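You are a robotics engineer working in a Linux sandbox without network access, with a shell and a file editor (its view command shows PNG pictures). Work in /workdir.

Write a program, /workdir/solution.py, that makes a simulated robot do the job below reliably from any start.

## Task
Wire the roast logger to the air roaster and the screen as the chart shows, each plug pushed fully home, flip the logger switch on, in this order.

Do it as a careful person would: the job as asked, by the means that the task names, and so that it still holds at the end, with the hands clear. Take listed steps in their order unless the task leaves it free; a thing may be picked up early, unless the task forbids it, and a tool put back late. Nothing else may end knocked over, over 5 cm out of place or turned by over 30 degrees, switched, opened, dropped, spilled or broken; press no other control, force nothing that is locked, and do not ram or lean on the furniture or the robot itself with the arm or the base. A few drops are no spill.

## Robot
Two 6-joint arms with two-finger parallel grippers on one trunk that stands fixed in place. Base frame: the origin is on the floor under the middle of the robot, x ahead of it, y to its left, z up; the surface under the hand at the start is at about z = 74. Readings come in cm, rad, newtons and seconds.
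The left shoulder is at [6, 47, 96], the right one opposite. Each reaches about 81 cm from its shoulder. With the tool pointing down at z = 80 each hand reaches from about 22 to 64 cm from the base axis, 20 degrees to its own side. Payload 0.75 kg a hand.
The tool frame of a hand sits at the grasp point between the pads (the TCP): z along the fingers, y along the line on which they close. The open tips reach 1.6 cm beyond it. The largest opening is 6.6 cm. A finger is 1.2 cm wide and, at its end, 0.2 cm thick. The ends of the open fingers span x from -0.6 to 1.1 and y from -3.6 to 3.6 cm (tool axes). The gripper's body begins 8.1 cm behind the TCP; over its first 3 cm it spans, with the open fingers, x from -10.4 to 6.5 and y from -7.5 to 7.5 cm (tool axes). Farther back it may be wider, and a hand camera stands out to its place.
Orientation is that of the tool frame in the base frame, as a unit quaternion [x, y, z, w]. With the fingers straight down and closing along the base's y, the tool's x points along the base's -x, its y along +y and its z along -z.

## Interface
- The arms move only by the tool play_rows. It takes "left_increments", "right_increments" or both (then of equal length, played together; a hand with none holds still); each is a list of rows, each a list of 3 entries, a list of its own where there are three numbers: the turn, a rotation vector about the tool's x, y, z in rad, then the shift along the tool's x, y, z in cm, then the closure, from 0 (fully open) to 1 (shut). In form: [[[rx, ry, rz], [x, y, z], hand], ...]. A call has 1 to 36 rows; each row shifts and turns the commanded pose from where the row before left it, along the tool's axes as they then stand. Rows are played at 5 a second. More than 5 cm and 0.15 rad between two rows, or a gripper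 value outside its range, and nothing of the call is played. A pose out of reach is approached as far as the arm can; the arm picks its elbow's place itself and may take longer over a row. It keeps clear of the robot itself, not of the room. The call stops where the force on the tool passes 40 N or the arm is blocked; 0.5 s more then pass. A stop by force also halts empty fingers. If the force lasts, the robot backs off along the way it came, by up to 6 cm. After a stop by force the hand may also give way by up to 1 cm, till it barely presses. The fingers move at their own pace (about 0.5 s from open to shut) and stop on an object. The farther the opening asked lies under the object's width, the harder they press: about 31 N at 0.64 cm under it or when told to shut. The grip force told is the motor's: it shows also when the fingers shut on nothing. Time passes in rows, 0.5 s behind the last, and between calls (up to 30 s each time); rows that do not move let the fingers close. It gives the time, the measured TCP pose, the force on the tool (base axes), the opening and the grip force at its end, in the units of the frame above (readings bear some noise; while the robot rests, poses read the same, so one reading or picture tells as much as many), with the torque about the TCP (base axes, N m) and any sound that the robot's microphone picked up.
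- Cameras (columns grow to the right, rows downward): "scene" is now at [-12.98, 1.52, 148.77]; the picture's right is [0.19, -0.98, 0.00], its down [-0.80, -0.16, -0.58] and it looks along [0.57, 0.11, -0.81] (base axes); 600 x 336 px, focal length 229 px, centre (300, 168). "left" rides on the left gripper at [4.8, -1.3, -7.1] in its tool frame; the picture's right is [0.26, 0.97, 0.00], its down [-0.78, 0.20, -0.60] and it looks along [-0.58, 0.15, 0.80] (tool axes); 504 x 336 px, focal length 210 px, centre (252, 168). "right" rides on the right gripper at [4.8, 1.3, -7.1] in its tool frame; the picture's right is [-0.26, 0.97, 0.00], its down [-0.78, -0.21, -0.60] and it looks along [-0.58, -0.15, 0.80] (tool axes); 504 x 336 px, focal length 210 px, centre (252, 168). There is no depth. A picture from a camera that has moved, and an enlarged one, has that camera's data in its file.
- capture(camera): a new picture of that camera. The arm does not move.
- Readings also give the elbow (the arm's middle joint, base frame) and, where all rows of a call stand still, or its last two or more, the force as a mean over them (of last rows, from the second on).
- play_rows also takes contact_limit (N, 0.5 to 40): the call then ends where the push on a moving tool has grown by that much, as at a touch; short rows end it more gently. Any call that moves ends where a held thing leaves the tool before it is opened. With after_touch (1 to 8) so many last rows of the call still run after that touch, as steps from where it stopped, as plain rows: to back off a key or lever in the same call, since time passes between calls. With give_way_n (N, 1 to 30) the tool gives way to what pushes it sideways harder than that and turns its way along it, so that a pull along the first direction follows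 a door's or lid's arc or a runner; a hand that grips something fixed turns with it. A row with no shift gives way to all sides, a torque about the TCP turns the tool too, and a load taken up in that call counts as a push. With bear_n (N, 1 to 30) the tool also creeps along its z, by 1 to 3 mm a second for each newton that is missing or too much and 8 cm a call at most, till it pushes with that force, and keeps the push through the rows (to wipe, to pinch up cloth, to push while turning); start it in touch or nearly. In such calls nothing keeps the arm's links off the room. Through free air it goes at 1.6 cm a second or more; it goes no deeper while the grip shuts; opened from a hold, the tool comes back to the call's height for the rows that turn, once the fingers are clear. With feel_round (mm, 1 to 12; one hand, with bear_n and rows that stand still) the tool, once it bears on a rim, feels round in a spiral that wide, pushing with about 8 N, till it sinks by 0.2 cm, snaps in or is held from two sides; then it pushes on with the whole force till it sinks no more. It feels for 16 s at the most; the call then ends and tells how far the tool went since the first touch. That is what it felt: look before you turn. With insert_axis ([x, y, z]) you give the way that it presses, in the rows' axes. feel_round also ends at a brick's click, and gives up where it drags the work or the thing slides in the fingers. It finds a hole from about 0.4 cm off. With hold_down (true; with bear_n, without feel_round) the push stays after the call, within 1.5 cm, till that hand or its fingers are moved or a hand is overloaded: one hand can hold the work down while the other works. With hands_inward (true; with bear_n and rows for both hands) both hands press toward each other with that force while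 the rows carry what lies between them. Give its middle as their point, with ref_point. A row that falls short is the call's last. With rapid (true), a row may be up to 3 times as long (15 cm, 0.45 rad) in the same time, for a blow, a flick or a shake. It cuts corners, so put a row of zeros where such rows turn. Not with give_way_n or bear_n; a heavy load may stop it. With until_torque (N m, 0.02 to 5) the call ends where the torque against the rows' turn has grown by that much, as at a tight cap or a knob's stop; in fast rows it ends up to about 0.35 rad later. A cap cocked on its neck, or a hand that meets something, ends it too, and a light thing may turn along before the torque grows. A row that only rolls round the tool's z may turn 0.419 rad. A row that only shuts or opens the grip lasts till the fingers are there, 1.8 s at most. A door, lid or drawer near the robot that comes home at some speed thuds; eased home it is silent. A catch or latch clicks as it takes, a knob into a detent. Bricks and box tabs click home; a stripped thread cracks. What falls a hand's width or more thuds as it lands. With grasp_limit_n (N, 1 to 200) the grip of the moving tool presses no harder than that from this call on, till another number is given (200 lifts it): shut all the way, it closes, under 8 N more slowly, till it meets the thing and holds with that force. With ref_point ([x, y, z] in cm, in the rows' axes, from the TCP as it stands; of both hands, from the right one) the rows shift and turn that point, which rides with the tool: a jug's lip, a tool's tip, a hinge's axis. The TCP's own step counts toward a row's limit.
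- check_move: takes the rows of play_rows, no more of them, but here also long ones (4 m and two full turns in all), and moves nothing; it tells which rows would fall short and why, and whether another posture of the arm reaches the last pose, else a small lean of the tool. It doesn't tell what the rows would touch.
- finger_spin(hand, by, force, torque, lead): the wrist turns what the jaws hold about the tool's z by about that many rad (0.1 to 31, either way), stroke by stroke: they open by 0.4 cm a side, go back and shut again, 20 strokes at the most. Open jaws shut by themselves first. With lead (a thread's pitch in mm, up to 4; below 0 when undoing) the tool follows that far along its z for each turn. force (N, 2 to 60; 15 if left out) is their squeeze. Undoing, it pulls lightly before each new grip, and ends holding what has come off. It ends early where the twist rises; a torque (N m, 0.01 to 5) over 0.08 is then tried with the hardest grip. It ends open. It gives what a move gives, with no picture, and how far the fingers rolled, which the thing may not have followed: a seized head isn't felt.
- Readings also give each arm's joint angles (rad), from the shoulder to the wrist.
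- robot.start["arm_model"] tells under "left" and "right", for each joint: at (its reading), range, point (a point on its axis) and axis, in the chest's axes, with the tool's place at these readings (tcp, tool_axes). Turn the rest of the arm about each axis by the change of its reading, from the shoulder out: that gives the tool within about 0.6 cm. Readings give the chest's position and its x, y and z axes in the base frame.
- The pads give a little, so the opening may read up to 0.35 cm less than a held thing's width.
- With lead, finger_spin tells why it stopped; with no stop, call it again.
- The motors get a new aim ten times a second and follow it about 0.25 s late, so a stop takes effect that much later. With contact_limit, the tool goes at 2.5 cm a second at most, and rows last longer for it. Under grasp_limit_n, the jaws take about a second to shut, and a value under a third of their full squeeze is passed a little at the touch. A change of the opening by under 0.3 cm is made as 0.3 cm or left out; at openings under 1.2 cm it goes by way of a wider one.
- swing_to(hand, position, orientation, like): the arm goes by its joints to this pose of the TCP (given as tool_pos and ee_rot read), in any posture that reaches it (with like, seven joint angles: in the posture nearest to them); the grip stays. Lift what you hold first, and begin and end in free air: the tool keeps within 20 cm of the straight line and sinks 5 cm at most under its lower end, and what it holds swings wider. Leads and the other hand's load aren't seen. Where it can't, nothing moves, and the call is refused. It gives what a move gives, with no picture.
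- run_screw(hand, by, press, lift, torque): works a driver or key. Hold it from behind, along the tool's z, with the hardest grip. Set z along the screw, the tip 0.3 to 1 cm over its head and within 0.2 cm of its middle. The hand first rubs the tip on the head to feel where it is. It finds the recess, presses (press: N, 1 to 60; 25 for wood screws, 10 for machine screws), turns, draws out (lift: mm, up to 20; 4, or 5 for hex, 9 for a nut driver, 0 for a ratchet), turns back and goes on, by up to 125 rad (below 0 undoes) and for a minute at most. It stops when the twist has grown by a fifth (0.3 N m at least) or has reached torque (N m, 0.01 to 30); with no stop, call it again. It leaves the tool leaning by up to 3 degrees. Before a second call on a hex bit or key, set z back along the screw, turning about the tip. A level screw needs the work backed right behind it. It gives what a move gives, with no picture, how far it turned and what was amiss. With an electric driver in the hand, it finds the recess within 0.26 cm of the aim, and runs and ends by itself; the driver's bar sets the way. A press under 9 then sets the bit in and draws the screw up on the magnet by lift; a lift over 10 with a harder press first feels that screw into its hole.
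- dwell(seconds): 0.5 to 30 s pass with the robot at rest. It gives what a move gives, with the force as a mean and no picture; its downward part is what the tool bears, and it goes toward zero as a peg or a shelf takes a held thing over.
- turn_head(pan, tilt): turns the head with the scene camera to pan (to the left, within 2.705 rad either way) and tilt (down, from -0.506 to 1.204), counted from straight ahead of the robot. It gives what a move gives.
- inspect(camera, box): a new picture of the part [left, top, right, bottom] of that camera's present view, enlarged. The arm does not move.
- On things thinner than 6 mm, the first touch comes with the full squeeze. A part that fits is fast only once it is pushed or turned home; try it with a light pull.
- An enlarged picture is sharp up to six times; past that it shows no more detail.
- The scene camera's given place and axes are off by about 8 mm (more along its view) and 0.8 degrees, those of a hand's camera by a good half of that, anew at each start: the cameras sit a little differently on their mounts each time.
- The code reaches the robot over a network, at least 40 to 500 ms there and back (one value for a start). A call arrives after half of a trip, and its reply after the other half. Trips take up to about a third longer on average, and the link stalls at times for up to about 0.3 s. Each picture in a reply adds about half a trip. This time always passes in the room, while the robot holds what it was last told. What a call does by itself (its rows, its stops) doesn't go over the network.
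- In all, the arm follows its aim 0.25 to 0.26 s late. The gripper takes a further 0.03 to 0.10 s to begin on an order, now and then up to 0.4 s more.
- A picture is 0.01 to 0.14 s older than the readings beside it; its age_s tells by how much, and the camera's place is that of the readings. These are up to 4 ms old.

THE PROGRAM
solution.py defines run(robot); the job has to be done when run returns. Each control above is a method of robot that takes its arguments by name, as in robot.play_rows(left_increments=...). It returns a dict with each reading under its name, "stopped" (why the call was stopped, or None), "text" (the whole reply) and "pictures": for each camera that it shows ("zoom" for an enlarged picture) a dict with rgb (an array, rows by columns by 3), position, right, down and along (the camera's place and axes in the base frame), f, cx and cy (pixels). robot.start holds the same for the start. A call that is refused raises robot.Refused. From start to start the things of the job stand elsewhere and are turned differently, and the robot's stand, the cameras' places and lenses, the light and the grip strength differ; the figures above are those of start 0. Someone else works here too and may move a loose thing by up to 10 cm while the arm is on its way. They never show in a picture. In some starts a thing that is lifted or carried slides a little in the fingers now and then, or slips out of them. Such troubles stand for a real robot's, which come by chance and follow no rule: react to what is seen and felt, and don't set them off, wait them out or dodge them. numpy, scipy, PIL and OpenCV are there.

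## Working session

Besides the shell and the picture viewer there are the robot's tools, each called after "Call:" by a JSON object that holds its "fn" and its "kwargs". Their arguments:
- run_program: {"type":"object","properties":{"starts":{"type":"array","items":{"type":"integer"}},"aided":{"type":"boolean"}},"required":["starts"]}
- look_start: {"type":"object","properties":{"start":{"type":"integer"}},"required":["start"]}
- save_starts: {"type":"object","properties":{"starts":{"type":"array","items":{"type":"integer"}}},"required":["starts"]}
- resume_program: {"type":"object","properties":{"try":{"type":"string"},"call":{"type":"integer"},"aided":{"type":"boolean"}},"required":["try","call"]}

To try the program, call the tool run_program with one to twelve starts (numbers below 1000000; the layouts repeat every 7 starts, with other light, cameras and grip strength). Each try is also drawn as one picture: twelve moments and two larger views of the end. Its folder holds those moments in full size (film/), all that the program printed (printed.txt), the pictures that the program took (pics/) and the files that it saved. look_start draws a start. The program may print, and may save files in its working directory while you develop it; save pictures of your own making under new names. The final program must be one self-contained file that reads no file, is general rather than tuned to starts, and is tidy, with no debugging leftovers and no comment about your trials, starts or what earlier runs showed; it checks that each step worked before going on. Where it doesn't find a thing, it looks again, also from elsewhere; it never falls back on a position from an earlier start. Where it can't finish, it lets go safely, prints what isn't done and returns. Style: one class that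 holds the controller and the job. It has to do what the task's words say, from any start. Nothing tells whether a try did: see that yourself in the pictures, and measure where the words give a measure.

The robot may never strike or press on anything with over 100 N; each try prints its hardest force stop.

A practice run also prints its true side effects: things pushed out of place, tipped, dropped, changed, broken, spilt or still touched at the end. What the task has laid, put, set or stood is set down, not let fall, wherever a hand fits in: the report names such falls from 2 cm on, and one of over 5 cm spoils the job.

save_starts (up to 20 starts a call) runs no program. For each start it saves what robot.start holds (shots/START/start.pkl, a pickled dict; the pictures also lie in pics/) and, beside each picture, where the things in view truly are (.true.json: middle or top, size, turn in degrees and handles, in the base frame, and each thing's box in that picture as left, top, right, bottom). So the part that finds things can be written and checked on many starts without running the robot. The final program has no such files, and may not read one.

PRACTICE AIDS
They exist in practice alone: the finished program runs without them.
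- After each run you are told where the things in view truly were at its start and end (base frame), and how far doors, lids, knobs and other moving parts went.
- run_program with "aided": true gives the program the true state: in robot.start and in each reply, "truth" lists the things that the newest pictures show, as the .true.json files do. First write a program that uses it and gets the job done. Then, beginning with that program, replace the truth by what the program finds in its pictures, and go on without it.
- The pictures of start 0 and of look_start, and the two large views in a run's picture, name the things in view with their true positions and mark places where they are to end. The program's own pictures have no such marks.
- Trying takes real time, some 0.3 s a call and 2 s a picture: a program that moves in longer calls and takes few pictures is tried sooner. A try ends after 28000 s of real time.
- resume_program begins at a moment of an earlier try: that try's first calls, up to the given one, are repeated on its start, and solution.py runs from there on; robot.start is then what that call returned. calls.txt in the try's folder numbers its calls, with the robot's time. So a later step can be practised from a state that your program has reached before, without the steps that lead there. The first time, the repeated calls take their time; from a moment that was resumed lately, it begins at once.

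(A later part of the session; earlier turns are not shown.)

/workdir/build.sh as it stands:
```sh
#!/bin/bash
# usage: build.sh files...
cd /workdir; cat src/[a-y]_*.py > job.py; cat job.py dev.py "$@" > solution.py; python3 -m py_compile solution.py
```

```bash
cd /workdir; sed -n 58,160p src/c_survey.py; cat src/d_plugs.py
```

```text
        warmth = view.rgb[..., 0].astype(np.float32) - view.rgb[..., 2]
        pixels, _ = find_edges(warmth, project(view, place(edge.pose, line)), np.tile([0.0, 1.0], (25, 1)), 14, 0)
        slope, offset = theilslopes(pixels[:, 1], pixels[:, 0], method="joint")[:2]
        return np.array([(u, slope * u + offset) for u in pixels[[0, -1], 0]])

    def fit_scene_camera(self, fronts, free_fronts):
        """Correct the head camera by the sockets it sees; free fronts are moved to suit it instead."""
        head = fronts[0].view.given

        def error(x):
            return head @ pose(x[:3], x[3:6]) @ inverse(head)

        def placed(x, k):
            return level(np.r_[x[6 + 3 * k:8 + 3 * k], self.table + SOCKET_HEIGHT], x[8 + 3 * k])

        def residual(x):
            misses = [np.diff(x[8::3]) / 0.005]
            for k, front in enumerate(fronts):
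                front.view.camera = error(x) @ front.view.given
                sockets = project(front.view, place(placed(x, k), np.outer(front.lefts, (0, 1, 0))))
                left, right = (place(inverse(placed(x, k)), on_plane(front.view, pixel, level((0, 0, self.table))))
                               for pixel in front.foot)
                misses += [(sockets - front.pixels).ravel() / 0.25, [(left[0] - right[0]) / 0.07]]
            return np.concatenate(misses)

        mean = np.r_[np.zeros(6), np.ravel([np.r_[front.pose[:2, 3], yaw_of(front.pose)] for front in fronts])]
        spread = np.r_[0.8, 0.8, 1.3, [0.014] * 3, ([10, 10, 0.5] if free_fronts else [0.1, 0.1, 0.005]) * len(fronts)]
        x, _ = fuse(mean, np.diag(spread ** 2), residual)
        self.scene_error = error(x)
        for k, front in enumerate(fronts):
            front.view.camera = self.scene_error @ front.view.given
            if free_fronts:
                front.pose = placed(x, k)

    def learn_front(self, front):
        """Make the sockets of a front, and the marks by which a hand camera will know it."""
        front.marks, grey = [], whiteness(front.view.rgb)
        for kind, left, pixel in zip(front.kinds, front.lefts, front.pixels):
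            for offset, radius in HOLES[kind]:
                size = (1.0, 1.0) if radius else (1.9, 1.6)
                template = blur(socket_template([(0, radius)], front.dark, size, FRONT_SCALE), 1.0)
                front.marks.append(Record(y=left + offset, z=0.0, template=template, label=False))
            upright = front.pose @ pose(turn=(0, np.pi / 2, 0))
            here = level(on_plane(front.view, pixel, upright), yaw_of(front.pose))
            label = front_picture(front.view, grey, here, 2.6, LABEL_RISE + 0.8, (5.2, 1.6))
            ink = np.clip((label - np.median(label)) * (1 if front.dark else -1), 0, None)
            ink[:, :8] = ink[:, -8:] = 0
            columns = np.nonzero(ink.max(axis=0) > 0.5 * ink.max())[0]
            cuts = np.linspace(columns[0], columns[-1], 1 + max(1, round(np.ptp(columns) / 50))).astype(int)
            for first, last in zip(cuts[:-1] - 6, cuts[1:] + 7):
                front.marks.append(Record(y=left + 2.6 - (first + last) / 2 / FRONT_SCALE, z=LABEL_RISE,
                                          template=label[:, first:last].copy(), label=True))
            self.sockets.append(Record(front=front, kind=kind, left=left, pixel=pixel, word=word_shape(ink),
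                                       colour=None, done=False, ajar=None, passed=False, tries=0))

    def find_devices(self):
        for pan, tilt in ((0, 0.78), (0.1, 0.7), (-0.1, 0.88)):
            self.now = self.robot.turn_head(pan=pan, tilt=tilt)
            fronts = [self.read_front(edge) for edge in self.find_device_edges(self.look("scene"))]
            fronts = [front for front in fronts if front]
            if sorted(kind for front in fronts for kind in front.kinds) == sorted(2 * list(LEADS.values())):
                break
        else:
            raise Trouble("the ten sockets were not found")
        row = level((0, 0, self.table + SOCKET_HEIGHT))
        for front in fronts:
            front.pose = level(np.mean([on_plane(front.view, pixel, row) for pixel in front.pixels], axis=0))
        self.fit_scene_camera(fronts, True)
        self.fronts = fronts
        known = len(self.belief)
        shared = np.kron(np.ones((len(fronts),) * 2), np.diag([2.0, 1.5, 0.014, 0.02]) ** 2)
        self.doubt = np.pad(self.doubt, (0, 4 * len(fronts)))
        self.doubt[known:, known:] = shared + np.diag(np.tile([0.6, 0.4, 0.008, 0.02], len(fronts)) ** 2)
        for front in fronts:
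            front.first = len(self.belief)
            self.belief = np.r_[self.belief, front.pose[:2, 3], yaw_of(front.pose), 0]
            self.learn_front(front)

    def front_pose(self, front, belief=None):
        belief = self.belief if belief is None else belief
        x, y, yaw = belief[front.first:front.first + 3]
        return level((x, y, belief[24] + SOCKET_HEIGHT), yaw)

    def socket_pose(self, socket):
        return self.front_pose(socket.front) @ pose((0, socket.left, 0))

    # ------------------------------------------------------------------------------ the chart

    @staticmethod
    def find_chart_lines(rgb):
        """Both ends of each coloured line on the chart, by colour; empty if they are not all seen."""
        _, saturation, value = hsv(rgb)
        paper = blur((saturation < 0.3) & (value > 130), 5)
        found = []
        for colour, hue in HUES.items():
            tint = (np.abs((hsv(rgb)[0] - hue + 90) % 180 - 90) < (7 if hue < 40 else 25)) & (value > 70)
            for blob in blobs(tint & (saturation > (0.4 if hue < 40 else 0.2)), 30):
                left, _, width, height = blob.box
                if width > max(20, 2.5 * height) and paper[blob.mask].mean() > 0.3:
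                    rows, columns = np.nonzero(blob.mask)
                    line = np.polyfit(columns, rows, 1)
                    ends = np.array([[u, np.polyval(line, u)] for u in (left, left + width - 1)])
                    found.append((colour, ends))
    # ------------------------------------------------------------------------------ the plugs

    def outline_edges(self, view, colour, plug, reach, gloss):
        """Points of a plug's outline that are in sight, their normals in the picture, the edges found
        within reach of them and whether each was found."""
        shape = PLUGS[LEADS[colour]]
        eye = place(inverse(plug), view.camera[:3, 3])
        points, along, outward, sleeve = plug_outline(shape, eye, gloss)
        pixels, ahead, outside = (project(view, place(plug, points + step)) for step in (0, 0.05 * along, 0.05 * outward))
        normals = (ahead - pixels)[:, ::-1] * (1, -1)
        normals *= np.sign(((pixels - outside) * normals).sum(axis=1, keepdims=True))
        normals /= np.linalg.norm(normals, axis=1, keepdims=True)
        body, _, cord = (project(view, place(plug, part)) for part in plug_parts(shape))
        covered = np.where(sleeve, covers(body, pixels), covers(cord, pixels))
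        hidden = view.hidden | cv2.dilate(np.uint8(other_cords(view, colour)), disc(5))
        free = ~covered & (ndimage.map_coordinates(hidden, pixels.T[::-1], order=0, cval=1) == 0)
        edges, found = np.zeros_like(pixels), np.zeros(len(pixels), bool)
        for part, shade in ((~sleeve, colour), (sleeve, "black")):
            edges[part], found[part] = find_edges(tint(view.rgb, shade), pixels[part], normals[part],
                                                  max(1.5, reach * view.f / np.linalg.norm(eye)), 0.03)
        return points[free], normals[free], centre_edges(view.rgb, edges, normals)[free], found[free]

    def fit_plug(self, view, colour, guess, spread, reaches):
        """A plug's pose fitted to its outline, with the share of the outline that agrees.

        The spread tells how far the guess may be off, along and about the axes of the body's middle."""
        middle = pose((-PLUGS[LEADS[colour]].body[0] / 2, 0, 0))
        blurred = max(0.4, 0.015 * view.f / np.linalg.norm(guess[:3, 3] - view.camera[:3, 3]))

        def moved(x):
            return guess @ middle @ pose(x[:3], x[3:]) @ inverse(middle)

        def fit(gloss):
            x = np.zeros(6)
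            for reach in reaches:
                points, normals, edges, found = self.outline_edges(view, colour, moved(x), reach, gloss)
                if found.sum() < 6:
                    return Record(colour=colour, pose=guess, share=0.0)

                def residual(x):
                    misses = ((project(view, place(moved(x), points)) - edges) * normals).sum(axis=1)
                    return misses[found] / (blurred * max(1, reach / 0.15))

                x, _ = fuse(np.zeros(6), np.diag(np.square(spread) / 4), residual)
            return Record(colour=colour, pose=moved(x), share=(np.abs(residual(x)) < 2).sum() / max(len(points), 25))

        return max(map(fit, PLUGS[LEADS[colour]].gloss), key=lambda plug: plug.share)

    def match_plug(self, view, colour, masks, spot):
        """The best pose near a spot for a plug that lies flat, by masks of its colour and of black."""
        shape, scale, half, reach = PLUGS[LEADS[colour]], 8, 4.5, 1.25
        corner = spot - (half + reach, half + reach, 0)
        own, black = (straighten(view, mask, corner, (1, 0, 0), (0, 1, 0), [2 * (half + reach)] * 2, scale,
                                 cv2.BORDER_CONSTANT) for mask in masks)
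        eye, best = view.camera[:3, 3] - spot, (-1.0, None)
        for yaw in np.radians(np.arange(0, 360, 10)):
            plug = level((0, 0, 0), yaw) @ pose((shape.body[0] / 2, 0, 0))
            body, sleeve, cord = areas = np.zeros((3, int(2 * half * scale), int(2 * half * scale)), np.uint8)
            for area, part in zip(areas, plug_parts(shape)):
                rays = place(plug, part) - eye
                paint_hull(area, ((eye - rays * eye[2] / rays[:, 2:])[:, :2] + half) * scale - 0.5)
            body = cv2.erode(body, disc(3))
            ring = cv2.dilate(body, disc(scale + 2)) > (cv2.dilate(body, disc(3)) | cord)
            sleeve, body = sleeve > body, body > sleeve
            u, v, score = peak(np.pad(
                cv2.matchTemplate(own, np.float32(body / body.sum() - ring / ring.sum()), cv2.TM_CCORR)
                + cv2.matchTemplate(black, np.float32(0.3 * sleeve / (sleeve.sum() + 1)), cv2.TM_CCORR), 1, "edge"))
            if score > best[0]:
                best = score, shifted(plug, spot + ((u - 1) / scale - reach, (v - 1) / scale - reach, 0))
        return best

    def find_plugs(self, view, colour, middle, size):
        """The plugs of a colour that lie on the table within a rectangle."""
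        shape, scale = PLUGS[LEADS[colour]], 8
        corner = np.r_[np.asarray(middle[:2]) - np.array(size) / 2, self.table + shape.body[2] / 2]
        detail = view.f / np.linalg.norm(view.camera[:3, 3] - np.r_[middle[:2], self.table])
        unknown = cv2.dilate(np.uint8(other_cords(view, colour)), disc(3)) > 0
        masks = [np.float32(view.masks[shade] > view.hidden) for shade in (colour, "black")]
        masks = [np.where(unknown, blur(mask * ~unknown, 0.3 * detail) / (blur(~unknown, 0.3 * detail) + 0.02), mask)
                 for mask in masks]
        plan = straighten(view, masks[0], corner - (3, 3, 0), (1, 0, 0), (0, 1, 0), np.add(size, 6), scale)
        plan = blur(plan, 0.15 * scale) > 0.5
        if colour == "black":
            plan = plan > cv2.dilate(opened(plan, 3.2 * scale), disc(scale))
        plan = plan[3 * scale:-3 * scale, 3 * scale:-3 * scale]
        plan[:, max(0, int((self.row_of_fronts - 0.7 - corner[0]) * scale)):] = 0
        shown = straighten(view, np.ones_like(view.hidden), corner, (1, 0, 0), (0, 1, 0), size, scale, cv2.BORDER_CONSTANT)
        bulk, plugs = blur(opened(plan * shown, 0.9 * scale), 0.6 * scale), []
        for _ in range(12):
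            row, column = np.unravel_index(bulk.argmax(), bulk.shape)
            if bulk[row, column] < 0.5:
                break
            cv2.circle(bulk, (int(column), int(row)), 2 * scale, 0, -1)
            score, guess = self.match_plug(view, colour, masks, corner + (column / scale, row / scale, 0))
            if score > 0.6:
                plug = self.fit_plug(view, colour, guess, (0.4, 0.4, 0.2, 0.03, 0.03, 0.2), (0.35, 0.2, 0.1))
                plug.score = score + plug.share
                plugs.append(plug)
        return distinct([plug for plug in plugs if plug.score > 1.3])

    @property
    def row_of_fronts(self):
        return min(self.belief[front.first] for front in self.fronts)

    def survey_plugs(self, colours):
        """The loose plugs of these colours, as the head camera shows them."""
        for hand in HANDS:
            self.park(hand)
        plugs = []
        for y in (34, 0, -34):
            view = self.look("scene", (self.row_of_fronts - 15, y, self.table), 3.5)
            self.note("survey", view=view)
            for colour in colours:
                plugs += self.find_plugs(view, colour, (self.row_of_fronts - 17, y), (34, 44))
        return distinct(plugs)

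    def search_plugs(self, colours):
        """The loose plugs of these colours, as the hand cameras show them from above the table."""
        plugs = []
        for hand in HANDS:
            self.closure[hand] = 0.0
            for back, out in ((12, 44), (12, 30), (12, 16), (12, 3), (24, 8), (24, 24), (24, 40)):
                spot = np.array([self.row_of_fronts - back, SIDE[hand] * out, self.table])
                above = pointing(spot + (0, 0, 13), 0, 0.3)
                if self.ease(hand, above) > 0:
                    self.travel(hand, above)
                    view = self.look(hand, spot, 1.4)
                    plugs += [plug for colour in colours for plug in self.find_plugs(view, colour, spot, (26, 22))]
            self.park(hand)
        return distinct(plugs)
```

```bash
cd /workdir; cat src/e_take.py src/f_insert.py src/g_switch.py
```

```text
    # ------------------------------------------------------------------------------ taking a plug

    def comfort(self, hand, tool):
        """How easily an arm brings the tool to a pose and draws it back; below 0 it cannot."""
        points = place(tool, gripper_hull())
        room = np.where(points[:, 2] < self.table + CASE_HEIGHT + 0.5, 0.0, 5.0)
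        if (points[:, 0] > self.row_of_fronts + room).any():
            return -1.0
        return min(self.ease(hand, tool), self.ease(hand, tool @ pose((0, 0, -7))))

    def direct_way(self, plug, socket):
        """The hand and grip that suit best to take a plug and put it in a socket."""
        ways = [Record(hand=hand, grip=grip_on(plug, LEAN + more), cost=0.3 * abs(more))
                for hand in HANDS for more in (0.0, 0.13, -0.13)]
        for way in ways:
            way.ease = self.comfort(way.hand, self.socket_pose(socket) @ way.grip)
            if way.ease > 0:
                way.ease = min(way.ease, self.comfort(way.hand, flat(plug.pose) @ way.grip))
        return max(ways, key=lambda way: min(way.ease, 0.15) - way.cost * (way.ease > 0) + (way.ease > 0))

    def descend(self, hand, tool, *backs):
        """Go by steps along the fingers' direction toward a pose of the tool."""
        for back in backs:
            if not self.nudge(hand, tool @ pose((0, 0, -back)) @ inverse(self.tool(hand))):
                raise Trouble(f"the {hand} hand was stopped on its way down")

    def take(self, hand, plug, grip, clearance):
        """Grip a plug that lies on the table, steering by the hand's camera, and lift it.

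        The fingers go down shut and open just above the plug, so that no cord gets between them."""
        self.closure[hand] = 0.95
        self.travel(hand, *(flat(plug.pose) @ grip @ pose((0, 0, -back)) for back in (13, 8)))
        view = self.look(hand, middle_of(plug), 2)
        same = [other for other in self.find_plugs(view, plug.colour, middle_of(plug), (9, 9))
                if apart(plug, other) < 2 and abs(wrap(yaw_of(other.pose) - yaw_of(plug.pose))) < 0.35]
        self.note("hover", view=view, plugs=same)
        if not same:
            raise Trouble(f"the {plug.colour} plug is not where it was seen")
        plug = same[0]
        self.descend(hand, flat(plug.pose) @ grip, 3.5, 1.8)
        self.set_opening(hand, shape_of(plug).body[1] + 2 * clearance)
        view = self.look(hand, middle_of(plug), 3)
        plug = self.fit_plug(view, plug.colour, plug.pose, (0.4, 0.4, 0.15, 0.03, 0.03, 0.2), (0.3, 0.15, 0.08))
        self.note("near", view=view, plugs=[plug], share=plug.share, p=plug.pose[:3, 3], off=(inverse(flat(plug.pose) @ grip) @ self.tool(hand))[:3, 3])
        if plug.share < 0.4:
            raise Trouble(f"the {plug.colour} plug is not in front of the fingers")
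        self.descend(hand, flat(plug.pose) @ grip, 0.8, 0)
        self.note("miss", d=(inverse(flat(plug.pose) @ grip) @ self.tool(hand))[:3, 3])
        self.shut_on(hand, plug)
        here = self.tool(hand)
        lifted = shifted(here, (min(0.0, self.row_of_fronts - 10 - here[0, 3]), 0, 6.5))
        self.travel(hand, here @ pose((0, 0, -2.5)), lifted)

    def shut_on(self, hand, plug):
        width = self.set_opening(hand, 0)
        self.note("shut", width=width)
        if abs(width + 0.08 - shape_of(plug).body[1]) > 0.15:
            raise Trouble(f"the fingers did not close on the {plug.colour} plug alone")
        self.held = Record(hand=hand, colour=plug.colour, seat=inverse(self.tool(hand)) @ plug.pose, seen=False)

    def check_hold(self):
        if self.held and self.now[self.held.hand + "_width"] < 0.8:
            colour, self.held = self.held.colour, None
            raise Trouble(f"the {colour} plug slipped out of the fingers")

    def measure_hold(self):
        """See how the plug sits in the fingers, since it may slide there; gives the picture."""
        self.check_hold()
        held = self.held
        view = self.look(held.hand, place(self.tool(held.hand) @ held.seat, (-0.3, 0, 0)), 2.3)
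        guess = view.camera @ inverse(self.camera_in_tool(held.hand)) @ held.seat
        plug = self.fit_plug(view, held.colour, guess, (0.3, 0.15, 0.2, 0.04, 0.15, 0.06), (0.2, 0.1, 0.06))
        if plug.share < 0.75:
            guesses = [guess @ pose((x - 1.5, 0, z), (0, pitch, 0)) @ pose((1.5, 0, 0))
                       for x, z, pitch in product((-0.5, 0, 0.5), (-0.4, 0), (-0.3, 0, 0.3))]
            other = max((self.fit_plug(view, held.colour, other, (0.5, 0.1, 0.4, 0.04, 0.3, 0.04), (0.3, 0.15, 0.06))
                         for other in guesses), key=lambda plug: plug.share)
            plug = other if other.share > plug.share + 0.15 else plug
        # The distance from the camera shows only in the outline's size, so small changes of it are not trusted.
        shift = plug.pose[:3, 3] - guess[:3, 3]
        ray = guess[:3, 3] - view.camera[:3, 3]
        along = shift @ ray / np.linalg.norm(ray)
        across = np.sqrt(max(0.0, shift @ shift - along ** 2))
        change = inverse(guess) @ plug.pose
        slid = across > 0.08 or abs(along) > 0.35 or np.linalg.norm(turn_of(change)) > 0.07
        self.note("hold", view=view, plugs=[plug], share=plug.share, along=along, across=across, r=turn_of(change), slid=slid)
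        if plug.share > 0.55 and (slid or not held.seen):
            held.seat, held.seen = held.seat @ change, True
        return view

    def let_go(self, hand):
        """Open a little, and draw the fingers back and up."""
        self.set_opening(hand, min(FULL_OPENING, self.now[hand + "_width"] + 1.0))
        self.held = None
        here = self.tool(hand)
        self.command(hand, [self.as_read(hand, shifted(here, shift)) for shift in ((-0.5, 0, 2.5), (-2, 0, 7))], 1.5)

    def lay_down(self, spot):
        """Lay the held plug flat on the table at a pose."""
        hand = self.held.hand
        self.measure_hold()
        self.travel(hand, *(shifted(spot, (0, 0, up)) @ inverse(self.held.seat) for up in (6.5, 2)))
        self.measure_hold()
        for up in (0.6, 0.0):
            tool = shifted(spot, (0, 0, up)) @ inverse(self.held.seat)
            lowest = place(tool, finger_hull(1, 0))[:, 2].min()
            self.nudge(hand, shifted(tool, (0, 0, max(0.0, self.table - lowest))) @ inverse(self.tool(hand)))
        self.let_go(hand)

    def free_spots(self, plug, yaws):
        """Poses in the middle of the table at which a plug may be laid, the freest of cords first."""
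        shape, scale, near, right = shape_of(plug), 5, self.row_of_fronts - 30, -30
        view = self.look("scene", (self.row_of_fronts - 15, 0, self.table), 3.5)
        taken = np.float32(np.any(list(view.masks.values()), axis=0))
        plan = straighten(view, taken, (near, right, self.table + 0.3), (1, 0, 0), (0, 1, 0), (30, 60), scale)
        room = ndimage.distance_transform_edt(blur(plan, 1) < 0.3) / scale
        length, width = shape.body[:2]
        outline = [(x, 0, 0) for x in (1.2, -length - 1.2)]
        outline += [(x, side * width / 2, 0) for x in np.linspace(0, -length, 4) for side in (-1, 0, 1)]
        outline += [(-length / 2, side * (width / 2 + 0.7), 0) for side in (-1, 1)]
        spots = []
        for back, y, yaw in product(np.arange(7, 21), np.arange(-14, 15), yaws):
            spot = level((self.row_of_fronts - back, y, self.table + shape.body[2] / 2), yaw)
            columns, rows = ((place(spot, outline)[:, :2] - (near, right)) * scale).astype(int).T
            spots.append((min(room[rows, columns].min(), 2.0) - 0.04 * abs(y) - 0.04 * abs(back - 12) - 0.3 * abs(yaw), spot))
        return [spot for _, spot in sorted(spots, key=lambda spot: -spot[0])]

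    def pass_on(self, plug, socket, clearance):
        """Lay a plug where the hand that serves its socket can take it, or at least nearer to that."""
        ways = [Record(hand=hand, grip=grip_on(plug, lean, turn), cost=abs(lean - LEAN) * 0.1 + 0.03 * turn)
                for hand in HANDS for lean in (LEAN, 0.2, 0.0) for turn in (0.0, np.pi)]
        for way in ways:
            way.ease = self.comfort(way.hand, flat(plug.pose) @ way.grip)
        ways = sorted((way for way in ways if way.ease > 0), key=lambda way: way.cost - min(way.ease, 0.15))
        side = np.sign(yaw_of(plug.pose))
        for yaws, ready in (((0.0, 0.35, -0.35), True), ((side * np.pi / 2,), False)):
            spots = self.free_spots(plug, yaws)[:120]
            for way, spot in product(ways, spots):
                if self.comfort(way.hand, spot @ way.grip) > 0.08 and abs(yaw_of(spot @ way.grip @ pointing((0, 0, 0)))) < 1.7:
                    if not ready or self.direct_way(Record(colour=plug.colour, pose=spot), socket).ease > 0.07:
                        self.note("pass", hand=way.hand, spot=spot[:3, 3], yaw=yaw_of(spot))
                        self.take(way.hand, plug, way.grip, clearance)
                        self.lay_down(spot)
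                        return
        raise Trouble(f"no hand can take the {plug.colour} plug where it lies")

    # ------------------------------------------------------------------------------ plugging in

    def sight(self, socket):
        """What takes the tool's pose as reckoned to its pose as the camera shows it against the socket."""
        view = self.measure_hold()
        shape, plug = shape_of(self.held), self.tool(self.held.hand) @ self.held.seat
        for part in plug_parts(shape) + (box_corners(0, shape.nose),):
            paint_hull(view.hidden, project(view, place(plug, part)))
        reckoned = view.camera
        self.register(view, socket.front, learn=False, least=1)
        return view.camera @ inverse(reckoned)

    def held_pose(self, correction=np.eye(4)):
        return correction @ self.tool(self.held.hand) @ self.held.seat

    def line_up(self, socket):
        """Carry the held plug to its socket, and by sight bring its tip just before the mouth."""
        hand, home = self.held.hand, self.socket_pose(socket)

        def before(gap, up=0.0):
            return home @ pose((-shape_of(socket).nose[0] - gap, 0, up))

        self.measure_hold()
        self.travel(hand, *(before(*stop) @ inverse(self.held.seat) for stop in ((7, 3.5), (6, 0.5), (3.5, 0))))
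        for gap in (2.2, 1.2, 0.5):
            plug = self.held_pose(self.sight(socket))
            self.note("line", tip=(inverse(before(0)) @ plug)[:3, 3], r=turn_of(inverse(home) @ plug))
            moved = self.nudge(hand, before(gap) @ inverse(plug), 0.5)
            self.check_hold()
            if not moved:
                raise Trouble(f"the {hand} hand was stopped in front of the socket")

    def grip_in_socket(self, hand, socket, gap, grip, backs):
        """Grip a plug that sits in its socket, a little deeper than the table allows."""
        plug = Record(colour=socket.colour, pose=self.socket_pose(socket) @ pose((-gap, 0, 0)))
        self.held = None
        self.set_opening(hand, shape_of(plug).body[1] + 0.9)
        self.descend(hand, plug.pose @ pose((-0.1, 0, -0.25)) @ grip, *backs)
        self.shut_on(hand, plug)
        self.held.seen = True

    def push_home(self, socket, grip):
        """Feel the held plug into its socket and push till it snaps home, then let go; tell if it entered."""
        hand, home, nose = self.held.hand, self.socket_pose(socket), shape_of(socket).nose[0]
        self.heard = ""
        for force in (15, 22, 30, 30, 30):
            self.note("start", p=(inverse(home) @ self.held_pose())[:3, 3])
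            self.bear(hand, home[:3, 0], force, feel_round=4)
            gap = -(inverse(home) @ self.held_pose(self.sight(socket)))[0, 3]
            self.note("pushed", force=force, gap=gap, heard=self.heard, p=(inverse(home) @ self.held_pose())[:3, 3], why=str(self.now["stopped"])[28:130])
            if gap < (0.6 if "snap" in self.heard else 0.1 if force == 30 else -np.inf):
                socket.done = True
                break
            if gap > nose - 0.25:
                return False
            if place(self.held.seat @ grip, FINGERTIP)[0] - FINGERTIP[0] > 0.3:
                self.grip_in_socket(hand, socket, gap, grip, (1.5, 0.5, 0))
        self.let_go(hand)
        if not socket.done:
            raise Trouble(f"the {socket.colour} plug does not go home")
        return True

    def plug_in(self, socket, grip):
        for _ in range(3):
            self.line_up(socket)
            if self.push_home(socket, grip):
                return
            self.travel(self.held.hand, shifted(self.tool(self.held.hand), (-4, 0, 1)), stride=1.0)
        raise Trouble(f"the {socket.colour} plug does not enter its socket")

    def push_again(self, socket):
        """Push home a plug that was left part way in."""
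        plug = Record(colour=socket.colour, pose=self.socket_pose(socket) @ pose((-socket.ajar, 0, 0)))
        way = self.direct_way(plug, socket)
        self.closure[way.hand] = 1 - (shape_of(plug).body[1] + 0.9) / FULL_OPENING
        self.travel(way.hand, *(plug.pose @ way.grip @ pose((0, 0, -back)) for back in (12, 6)))
        self.grip_in_socket(way.hand, socket, socket.ajar, way.grip, (3, 1, 0))
        if self.push_home(socket, way.grip):
            socket.ajar = None
        else:
            raise Trouble(f"the {socket.colour} plug came out of its socket")

    def inspect_sockets(self):
        """See from the head which sockets hold a plug, and whether any has come loose."""
        for hand in HANDS:
            self.park(hand)
        for front in self.fronts:
            view = self.look("scene", place(front.pose, (0, 0, 0)), 6)
            for socket in self.sockets:
                if socket.front is not front:
                    continue
                upright = front.pose @ pose(turn=(0, np.pi / 2, 0))
                home = level(on_plane(front.view, socket.pixel, upright), yaw_of(front.pose))
                bare = front_picture(front.view, whiteness(front.view.rgb), home, 1.1, 0.8, (2.2, 1.6), 20)
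                now = front_picture(view, whiteness(view.rgb), home, 1.3, 1.0, (2.6, 2.0), 20)
                plug = max((self.fit_plug(view, socket.colour, home @ pose((-gap, 0, 0)),
                                          (0.6, 0.1, 0.02, 0.02, 0.01, 0.05), (0.3, 0.15, 0.1))
                            for gap in (0.1, 0.6, 1.1)), key=lambda plug: plug.share)
                gap = -(inverse(home) @ plug.pose)[0, 3]
                self.note("inspect", view=view, plugs=[plug], colour=socket.colour, like=similarity(now, bare).max(), share=plug.share, gap=gap)
                if similarity(now, bare).max() > 0.7:
                    socket.done, socket.ajar = False, None
                elif not socket.done or (plug.share > 0.6 and gap > 0.45):
                    socket.done, socket.ajar = False, float(np.clip(gap, 0.2, 1.2))

    # ------------------------------------------------------------------------------ the switch

    def find_rocker(self, logger):
        """The middle of the red rocker on the logger, and where its far edge shows, in the logger's frame."""
        front, scale, half = self.front_pose(logger), 20, logger.lefts[0] + 4
        top = front @ pose((0, 0, ROCKER_HEIGHT - SOCKET_HEIGHT))
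        for zoom in (6, 4):
            view = self.look("scene", place(top, (4, 0, 0)), zoom)
            red = np.float32(view.masks["red"])
            plan = straighten(view, red, place(top, (0, -half, 0)), top[:3, 0], top[:3, 1], (10, 2 * half), scale)
            for blob in blobs(opened(plan > 0.5, scale), 4 * scale ** 2):
                far = np.median(blob.mask.shape[1] - blob.mask[blob.mask.any(axis=1), ::-1].argmax(axis=1)) / scale
                self.note("rocker", view=view, centre=blob.centre / scale, box=blob.box / scale, far=far)
                return Record(pose=top @ pose((*(blob.centre / scale - (0, half)), 0)), far=far)
        raise Trouble("the logger's switch was not found")

    def switch_on(self):
        """Press the rocker's raised far end, which is marked ON, and see that it has gone down."""
        for hand in HANDS:
            self.park(hand)
        logger = max(self.fronts, key=lambda front: len(front.kinds))
        rocker = self.find_rocker(logger)
        heel = np.array([0.748, 0, 1.6])
        for ahead in (1.3, 1.6, 1.0):
            tool = rocker.pose @ pointing((ahead, 0, 0.3), 0, LEAN) @ pose(-heel)
            hand = max(HANDS, key=lambda hand: self.ease(hand, tool))
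            self.closure[hand] = 1.0
            self.travel(hand, shifted(tool, (-8, 0, 10)), shifted(tool, (0, 0, 4)))
            for up in (2.0, 0.7, 0.0):
                self.nudge(hand, shifted(tool, (0, 0, up)) @ inverse(self.tool(hand)))
            self.heard = ""
            for force in (6, 14, 28):
                self.bear(hand, np.array([0, 0, -1.0]), force)
                self.note("press", force=force, at=(inverse(rocker.pose) @ self.tool(hand) @ pose(heel))[:3, 3], heard=self.heard)
                if self.heard:
                    break
            self.travel(hand, shifted(self.tool(hand), (0, 0, 6)), stride=1.5)
            self.park(hand)
            if self.find_rocker(logger).far < rocker.far - 0.25:
                self.switched_on = True
                return
        raise Trouble("the switch did not move")
```

```bash
cd /workdir; cat src/h_job.py src/y_note.py dev.py x_cls.py x_job.py x_a.py mkstate.py lg.sh vw.py t8.py
```

```text
    # ------------------------------------------------------------------------------ the job

    def possible_moves(self, plugs, sockets):
        """Pair the loose plugs with empty sockets, the left one of a lead with its left one."""
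        moves = []
        for colour in LEADS:
            empty = [socket for socket in sockets if socket.colour == colour]
            loose = [plug for plug in plugs if plug.colour == colour][:len(empty)]
            costs = [[(plug.pose[1, 3] - self.socket_pose(socket)[1, 3]) ** 2 for socket in empty] for plug in loose]
            pairs = zip(*linear_sum_assignment(np.reshape(costs, (len(loose), len(empty)))))
            moves += [Record(plug=loose[i], socket=empty[j]) for i, j in pairs]
        return moves

    def best_move(self, moves):
        """The move to begin with, so that over all of them the fewest plugs get under hanging cords."""
        def ends(colour, made):
            waiting = {id(move.socket): move.plug.pose for k, move in enumerate(moves) if k not in made}
            return [waiting.get(id(socket), self.socket_pose(socket)) for socket in self.sockets if socket.colour == colour]

        @cache
        def cord(colour, made):
            return cord_between(*ends(colour, made))

        def hindrance(k, made):
            plug, total = moves[k].plug, 0.0
            for colour in {move.plug.colour for move in moves} - {plug.colour}:
                lead = frozenset(i for i in made if moves[i].plug.colour == colour)
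                distance = np.linalg.norm(cord(colour, lead) - middle_of(plug)[:2], axis=1).min()
                total += np.exp(-(distance / 3) ** 2)
            first, second = ends(plug.colour, made | {k})
            loose = any(move.plug.colour == plug.colour and i not in made | {k} for i, move in enumerate(moves))
            return total + 0.3 * (loose and np.linalg.norm(first[:2, 3] - second[:2, 3]) > 33)

        @cache
        def rest(made):
            return min((hindrance(k, made) + rest(made | {k}) for k in range(len(moves)) if k not in made), default=0)

        costs = [hindrance(k, frozenset()) + rest(frozenset([k])) + 0.3 * move.socket.tries - 3 * move.socket.passed
                 for k, move in enumerate(moves)]
        return moves[int(np.argmin(costs))]

    def make_move(self, plug, socket):
        way = self.direct_way(plug, socket)
        clearance = (0.5, 0.3, 0.7)[socket.tries % 3]
        self.note("move", colour=plug.colour, p=plug.pose[:3, 3], yaw=yaw_of(plug.pose), to=self.socket_pose(socket)[1, 3], hand=way.hand, ease=way.ease)
        was_passed, socket.passed = socket.passed, False
        if way.ease > 0:
            self.take(way.hand, plug, way.grip, clearance)
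            self.plug_in(socket, way.grip)
        else:
            self.pass_on(plug, socket, clearance)
            socket.passed = True
            socket.tries += was_passed

    def let_go_safely(self):
        """Put down what is held, and take both hands out of the way."""
        for hand in HANDS:
            try:
                if self.held and self.held.hand == hand:
                    here = self.held_pose()
                    x = min(here[0, 3], self.row_of_fronts - 10)
                    self.lay_down(level((x, here[1, 3], self.table + shape_of(self.held).body[2] / 2), yaw_of(here)))
            except Trouble as trouble:
                print(trouble)
            if hand not in self.parked:
                self.let_go(hand)
                self.park(hand)

    def next_step(self, due):
        """Do one step toward filling these sockets; whatever fails counts as a try of its socket."""
        socket = next((socket for socket in due if socket.ajar), None)
        try:
            if socket:
                return self.push_again(socket)
            colours = {socket.colour for socket in due}
            moves = (self.possible_moves(self.survey_plugs(colours), due)
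                     or self.possible_moves(self.search_plugs(colours), due))
            if not moves:
                raise Trouble(f"no loose {' or '.join(colours)} plug was found")
            move = self.best_move(moves)
            socket = move.socket
            self.make_move(move.plug, socket)
        except Trouble as trouble:
            print(trouble)
            self.note("trouble", what=str(trouble))
            for failed in [socket] if socket else due:
                failed.tries += 1 if socket else 3
            self.let_go_safely()
            self.inspect_sockets()

    def wire(self):
        """Plug in the leads to the roaster, then the one to the screen, till all are seen to be in."""
        while True:
            empty = [socket for socket in self.sockets if not socket.done]
            due = [socket for socket in empty if socket.kind != "net"] or empty
            due = [socket for socket in due if socket.tries < 8]
            if not due:
                return
            self.next_step(due)
            if all(socket.done for socket in self.sockets):
                self.inspect_sockets()
                for socket in self.sockets:
                    socket.tries += not socket.done

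    def do_job(self):
        try:
            self.survey()
            self.wire()
            if all(socket.done for socket in self.sockets):
                self.switch_on()
        except (Trouble, self.robot.Refused) as trouble:
            print(trouble)
            self.let_go_safely()
        for colour in LEADS:
            if sum(socket.done for socket in self.sockets if socket.colour == colour) < 2:
                print(f"Not done: the {colour} lead is not plugged in at both ends.")
        print("All leads are in and the logger is on." if self.switched_on else "Not done: the logger is not on.")

    def note(self, *args, **kwargs):
        pass


# ---- development harness
import pickle, time, traceback
class Recorder:
    def __init__(s, robot):
        s._r = robot; s.start = robot.start; s.Refused = robot.Refused
        s.f = open('rec.pkl', 'wb'); pickle.dump(robot.start, s.f); s.n = 0
    def __getattr__(s, name):
        def call(**kw):
            try: r = getattr(s._r, name)(**kw)
            except s._r.Refused as e:
                pickle.dump((name, kw, str(e)), s.f); s.f.flush(); raise
            s.n += 1
            q = dict(r)
            if q.get('pictures'):
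                q['pictures'] = {k: dict(p, rgb=cv2.imencode('.png', np.ascontiguousarray(p['rgb']))[1]) for k, p in q['pictures'].items()}
            pickle.dump((name, kw, q), s.f); s.f.flush()
            return r
        return call
class Dev(Wiring):
    logf = None; quiet = False
    def log(s, *a):
        if s.logf is None: s.logf = open('log.txt', 'w')
        print('[%d %.0fs]' % (s.robot.n, s.now['time_s']), *a, file=s.logf, flush=True)
    def note(s, tag, **kw):
        with np.printoptions(precision=3, suppress=True, linewidth=250):
            s.log(tag, ' '.join('%s=%s' % (k, round(v, 3) if isinstance(v, float) else v) for k, v in kw.items()
                  if isinstance(v, (int, float, str, np.integer, np.floating, bool, np.bool_)) or (isinstance(v, np.ndarray) and v.ndim == 1)))
        s.hook(tag, kw)
    def hook(s, tag, kw): pass
def resumed(cls, robot):
    import zlib, base64
    w = cls.__new__(cls); vars(w).update(pickle.loads(zlib.decompress(base64.b64decode(STATE))))
    w.robot = Recorder(robot); w.robot.n = STATE_N; w.now = robot.start; w.vf = open('views.pkl', 'wb'); return w
class Enough(BaseException): pass
class X(Dev):
    troubles = 0; limit = 5
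    def hook(s, tag, kw):
        if 'view' in kw and tag != 'register':
            v = kw['view']; d = dict(vars(v), rgb=cv2.imencode('.jpg', v.rgb, [1, 92])[1], hidden=cv2.imencode('.png', v.hidden)[1]); d.pop('masks')
            pickle.dump((tag, s.robot.n, d, [vars(p) for p in kw.get('plugs', [])]), s.vf); s.vf.flush()
        if tag in ('move', 'pushed', 'trouble') and 'truth' in s.now:
            s.log('  truth', ' | '.join('%s %.1f,%.1f,%.1f y%d t%d' % (t['name'][:3], *t['centre'], (t['yaw'] + 270) % 360 - 180, t['tilt']) for t in s.now['truth'] if 'plug' in t['name']))
        if tag == 'trouble':
            s.troubles += 1
            if s.troubles >= s.limit: raise Enough()
    def ask(s, control, **kw):
        r = Wiring.ask(s, control, **kw)
        if r.get('stopped') and 'bear_n' not in kw: s.log('STOP', r['stopped'])
        if r.get('heard'): s.log('HEARD', r['heard'])
        return r
def run(robot):
    w = X(Recorder(robot)); w.vf = open('views.pkl', 'wb')
    try: w.do_job()
    except Enough: print('enough')
    except Exception: print(traceback.format_exc()[-900:])
def run(robot):
    w = resumed(X, robot); hand = w.held.hand
    so = min(w.sockets, key=lambda s: np.linalg.norm(w.socket_pose(s)[:3, 3] - w.tool(hand)[:3, 3]))
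    S = w.socket_pose(so); I = np.eye(4)
    def feel(f, r):
        ax = w.tool(hand)[:3, :3].T @ S[:3, 0]; t = w.now['time_s']; p0 = w.held_in(so, I)[:3, 3]
        w.now = w.robot.play_rows(**{hand + '_increments': [[[0, 0, 0], [0, 0, 0], 1.0]] * 5}, bear_n=f, feel_round=r, insert_axis=ax.tolist())
        w.aim[hand] = w.read_pose(hand)
        print(f, r, '%.0fs' % (w.now['time_s'] - t), p0, w.held_in(so, I)[:3, 3], w.load(hand)[:3], w.now.get('heard'), str(w.now['stopped'])[30:130].replace('the commanded pose is now the measured one', ''))
    with np.printoptions(precision=2, suppress=True):
        for k, off in enumerate(((0, 0), (0.25, 0), (-0.25, 0), (0, 0.25), (0, -0.25), (0, 0))):
            if k:
                w.travel(hand, S @ pose((-7, 0, 0.5)) @ inverse(w.held.seat), S @ pose((-5, 0, 0)) @ inverse(w.held.seat), stride=1.0)
            for gap in (2.5, 1.5, 0.9, 0.45)[0 if k else 1:]:
                w.nudge(hand, S @ pose((-1.5 - gap, *off)) @ inverse(S @ w.held_in(so, I)), 0.5)
            feel(9 if k < 5 else 25, 4)
            if w.now.get('heard'): break
        print(w.held_in(so, w.sight(so))[:3, 3])
"""usage: mkstate.py run N  -> state.py (the controller's state after call N of that try)"""
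import sys,os,importlib.util,zlib,base64
from replay import *
def load(run):
    spec=importlib.util.spec_from_file_location('m','/workdir/runs/%s/solution.py'%run); m=importlib.util.module_from_spec(spec); spec.loader.exec_module(m); return m
def state_at(run,n,hook=None):
    m=load(run); os.makedirs('/tmp/rp',exist_ok=True); os.chdir('/tmp/rp'); m.Recorder=lambda r:r
    keep=[]; oi=m.X.__init__
    def ini(s,r): oi(s,r); keep.append(s)
    m.X.__init__=ini; m.X.hook=hook or (lambda s,t,k:None); m.X.log=lambda s,*a:None
    try: m.run(Replay('/workdir/runs/'+run,n))
    except Done as e: pass
    os.chdir('/workdir'); return keep[0]
if __name__=='__main__':
    w=state_at(sys.argv[1],int(sys.argv[2])); print('calls',w.robot.n,'time',w.now['time_s'])
    d={k:v for k,v in vars(w).items() if k not in('robot','logf','vf','now')}
    open('/workdir/state.py','w').write('STATE = %r\nSTATE_N = %d\n'%(base64.b64encode(zlib.compress(pickle.dumps(d))),w.robot.n))
#!/bin/bash
# usage: lg.sh run pattern
grep -E "$2" /workdir/runs/$1/log.txt | cut -c1-${3:-230}
import pickle, numpy as np, cv2, sys
from job import *
from mont import montage
def views(run):
    f=open('/workdir/runs/'+run+'/views.pkl','rb'); out=[]
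    while True:
        try: tag,n,v,ps=pickle.load(f)
        except (EOFError,pickle.UnpicklingError): return out
        v=Record(**v); v.tag=tag; v.n=n; v.plugs=[Record(**p) for p in ps]; out.append(v)
def dec(v):
    if v.rgb.ndim<3: v.rgb=cv2.imdecode(v.rgb,1); v.hidden=cv2.imdecode(v.hidden,0)
    return v
def draw(v,plugs=None):
    dec(v); im=np.clip((v.rgb/255.)**0.75*265,0,255).astype(np.uint8)
    for p in v.plugs if plugs is None else plugs:
        pts=plug_outline(shape_of(p),place(inverse(p.pose),v.camera[:3,3]),0.05)[0]
        for q in project(v,place(p.pose,pts)): cv2.circle(im,tuple(np.round(q).astype(int)),1 if v.name!='scene' else 0,(255,0,255),-1)
    cv2.putText(im,'%s %d'%(v.tag,v.n),(5,25),0,0.7,(0,255,255),2); return im
if __name__=='__main__':
    ims=[]
    for a in sys.argv[3:]:
        run,ns=a.split(':'); vs=views(run)
        for n in ns.split(','): ims.append(draw(min(vs,key=lambda v:abs(v.n-int(n)))))
    montage(ims,int(sys.argv[1]),'/workdir/v/a.png',float(sys.argv[2]))
# order that the planner picks in each layout (static plugs)
import json,time,mkstate
from job import *
w=mkstate.state_at('014_start16',49); w.__class__=Wiring; w.heard=''
for s in range(7):
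    t=json.load(open(f'shots/{s}/pics/000_scene.true.json'))['things']
    plugs=[Record(colour=x['name'].split()[0],pose=level(x['centre'],np.radians(x['yaw']+90))@pose((1.5,0,0))) for x in t if 'plug' in x['name']]
    for so in w.sockets: so.done=False
    out=[]; t0=time.time()
    while True:
        due=[so for so in w.sockets if not so.done and so.kind!='net']
        if not due: break
        m=w.best_move(w.possible_moves(plugs,due)); m.socket.done=True; plugs=[p for p in plugs if p is not m.plug]
        out.append('%s%.0f>%.0f%s'%(m.plug.colour[:3],m.plug.pose[1,3],w.socket_pose(m.socket)[1,3],'*'*int(w.direct_way(m.plug,m.socket).ease<=0)))
    print(s,' '.join(out),'%.1fs'%(time.time()-t0))
```

```bash
cd /workdir; ./build.sh x_cls.py x_job.py
```

```text
(no output)
```

Call:
{"fn": "run_program", "kwargs": {"starts": [16,14], "aided": true}}

```text
start 16: the program ran to its end; ended at 823 s after 362 calls; force stops 8, the hardest at 40 N; side effects: none; picture: runs/017_start16/film.png
truly, at the start (base frame, cm): green lead middle [30.2, 33.6, 74.3]; green plug middle [42.4, 43.5, 74.6], turned -70.0 degrees; green plug middle [45.9, 34.1, 74.6], turned -70.0 degrees; yellow lead middle [33.3, 1.0, 74.3]; yellow plug middle [46.9, 8.9, 74.6], turned -78.0 degrees; yellow plug middle [48.9, -0.9, 74.6], turned -78.0 degrees; red lead middle [33.7, 19.4, 74.3]; red plug middle [48.1, 25.5, 74.6], turned -86.0 degrees; red plug middle [48.9, 15.6, 74.6], turned -86.0 degrees; black lead middle [35.2, -10.2, 74.3]; black plug middle [46.4, -5.4, 74.7], turned -91.0 degrees; black plug middle [46.2, -15.4, 74.7], turned -91.0 degrees; blue lead middle [33.3, -26.5, 74.3]; blue plug middle [45.7, -22.7, 74.7], turned -95.0 degrees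; blue plug middle [44.8, -32.6, 74.7], turned -95.0 degrees; logger switch middle [58.0, -12.3, 82.6], turned to 8.0 degrees (shut 8.0, open -8.0)
truly, at the end (base frame, cm): green lead middle [34.8, 31.7, 75.3]; green plug middle [52.5, 34.0, 78.2], turned -90.0 degrees; green plug middle [43.2, 29.8, 74.6], turned -59.0 degrees; yellow lead middle [41.4, 9.8, 75.9]; yellow plug middle [52.5, 28.9, 78.2], turned -89.0 degrees; yellow plug middle [52.5, -8.5, 78.2], turned -90.0 degrees; red lead middle [39.2, 10.1, 75.4]; red plug middle [52.5, 24.0, 78.2], turned -89.0 degrees; red plug middle [52.5, 1.5, 78.2], turned -90.0 degrees; black lead middle [38.9, 2.2, 76.0]; black plug middle [52.6, 6.5, 78.2], turned -90.0 degrees; black plug middle [35.5, -4.9, 75.1], turned -89.0 degrees; blue lead middle [33.3, -26.5, 74.3]; blue plug middle [45.7, -22.7, 74.7], turned -95.0 degrees; blue plug middle [44.8, -32.6, 74.7], turned -95.0 degrees; logger switch middle [58.0, -12.3, 82.6], turned to 8.0 degrees (shut 8.0, open -8.0)
truly, parts that move: logger switch turns from 8 (shut) to -8 (open) degrees: 8 at the start, 8 to 8 on the way, 8 at the end
the black plug is not in front of the fingers
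the left hand cannot reach [36.2 -5.5 94.1]
the red plug does not go home
the left hand was stopped: stopped in row 6 (left hand): the arm was blocked (hand on something outside); the commanded pose is now the measured one
the black plug is not where it was seen
enough

start 14: the program ran to its end; ended at 599 s after 220 calls; force stops 11, the hardest at 40 N; side effects: none; picture: runs/017_start14/film.png
truly, at the start (base frame, cm): green lead middle [28.8, 42.0, 74.3]; green plug middle [43.9, 37.7, 74.6], turned -124.0 degrees; green plug middle [38.3, 29.5, 74.6], turned -124.0 degrees; yellow lead middle [33.4, 1.8, 74.3]; yellow plug middle [47.8, 8.1, 74.6], turned -85.0 degrees; yellow plug middle [48.7, -1.9, 74.6], turned -85.0 degrees; red lead middle [33.2, 22.8, 74.3]; red plug middle [49.0, 28.0, 74.6], turned -105.0 degrees; red plug middle [46.4, 18.3, 74.6], turned -105.0 degrees; black lead middle [30.0, -14.2, 74.3]; black plug middle [37.9, -4.8, 74.7], turned -64.0 degrees; black plug middle [42.2, -13.8, 74.7], turned -64.0 degrees; blue lead middle [34.3, -31.0, 74.3]; blue plug middle [47.2, -30.0, 74.7], turned -108.0 degrees; blue plug middle [44.1, -39.5, 74.7], turned -108.0 degrees; logger switch middle [58.0, -12.3, 82.6], turned to 8.0 degrees (shut 8.0, open -8.0)
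truly, at the end (base frame, cm): green lead middle [27.8, 42.9, 74.3]; green plug middle [43.9, 37.7, 74.6], turned -124.0 degrees; green plug middle [31.3, 26.4, 74.6], turned -154.0 degrees; yellow lead middle [35.7, -1.5, 75.1]; yellow plug middle [47.8, 8.1, 74.6], turned -85.0 degrees; yellow plug middle [52.5, -8.5, 78.2], turned -90.0 degrees; red lead middle [38.6, 11.0, 75.9]; red plug middle [52.5, 24.0, 78.2], turned -89.0 degrees; red plug middle [52.1, 1.6, 78.2], turned -93.0 degrees; black lead middle [30.0, -14.2, 74.3]; black plug middle [37.9, -4.8, 74.7], turned -64.0 degrees; black plug middle [42.2, -13.8, 74.7], turned -64.0 degrees; blue lead middle [34.3, -31.0, 74.3]; blue plug middle [47.2, -30.0, 74.7], turned -108.0 degrees; blue plug middle [44.1, -39.5, 74.7], turned -108.0 degrees; logger switch middle [58.0, -12.3, 82.6], turned to 8.0 degrees (shut 8.0, open -8.0)
truly, parts that move: logger switch turns from 8 (shut) to -8 (open) degrees: 8 at the start, 8 to 8 on the way, 8 at the end
the yellow plug does not go home
the red plug does not go home
the red plug does not go home
the fingers did not close on the red plug alone
the red plug does not go home
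enough
```

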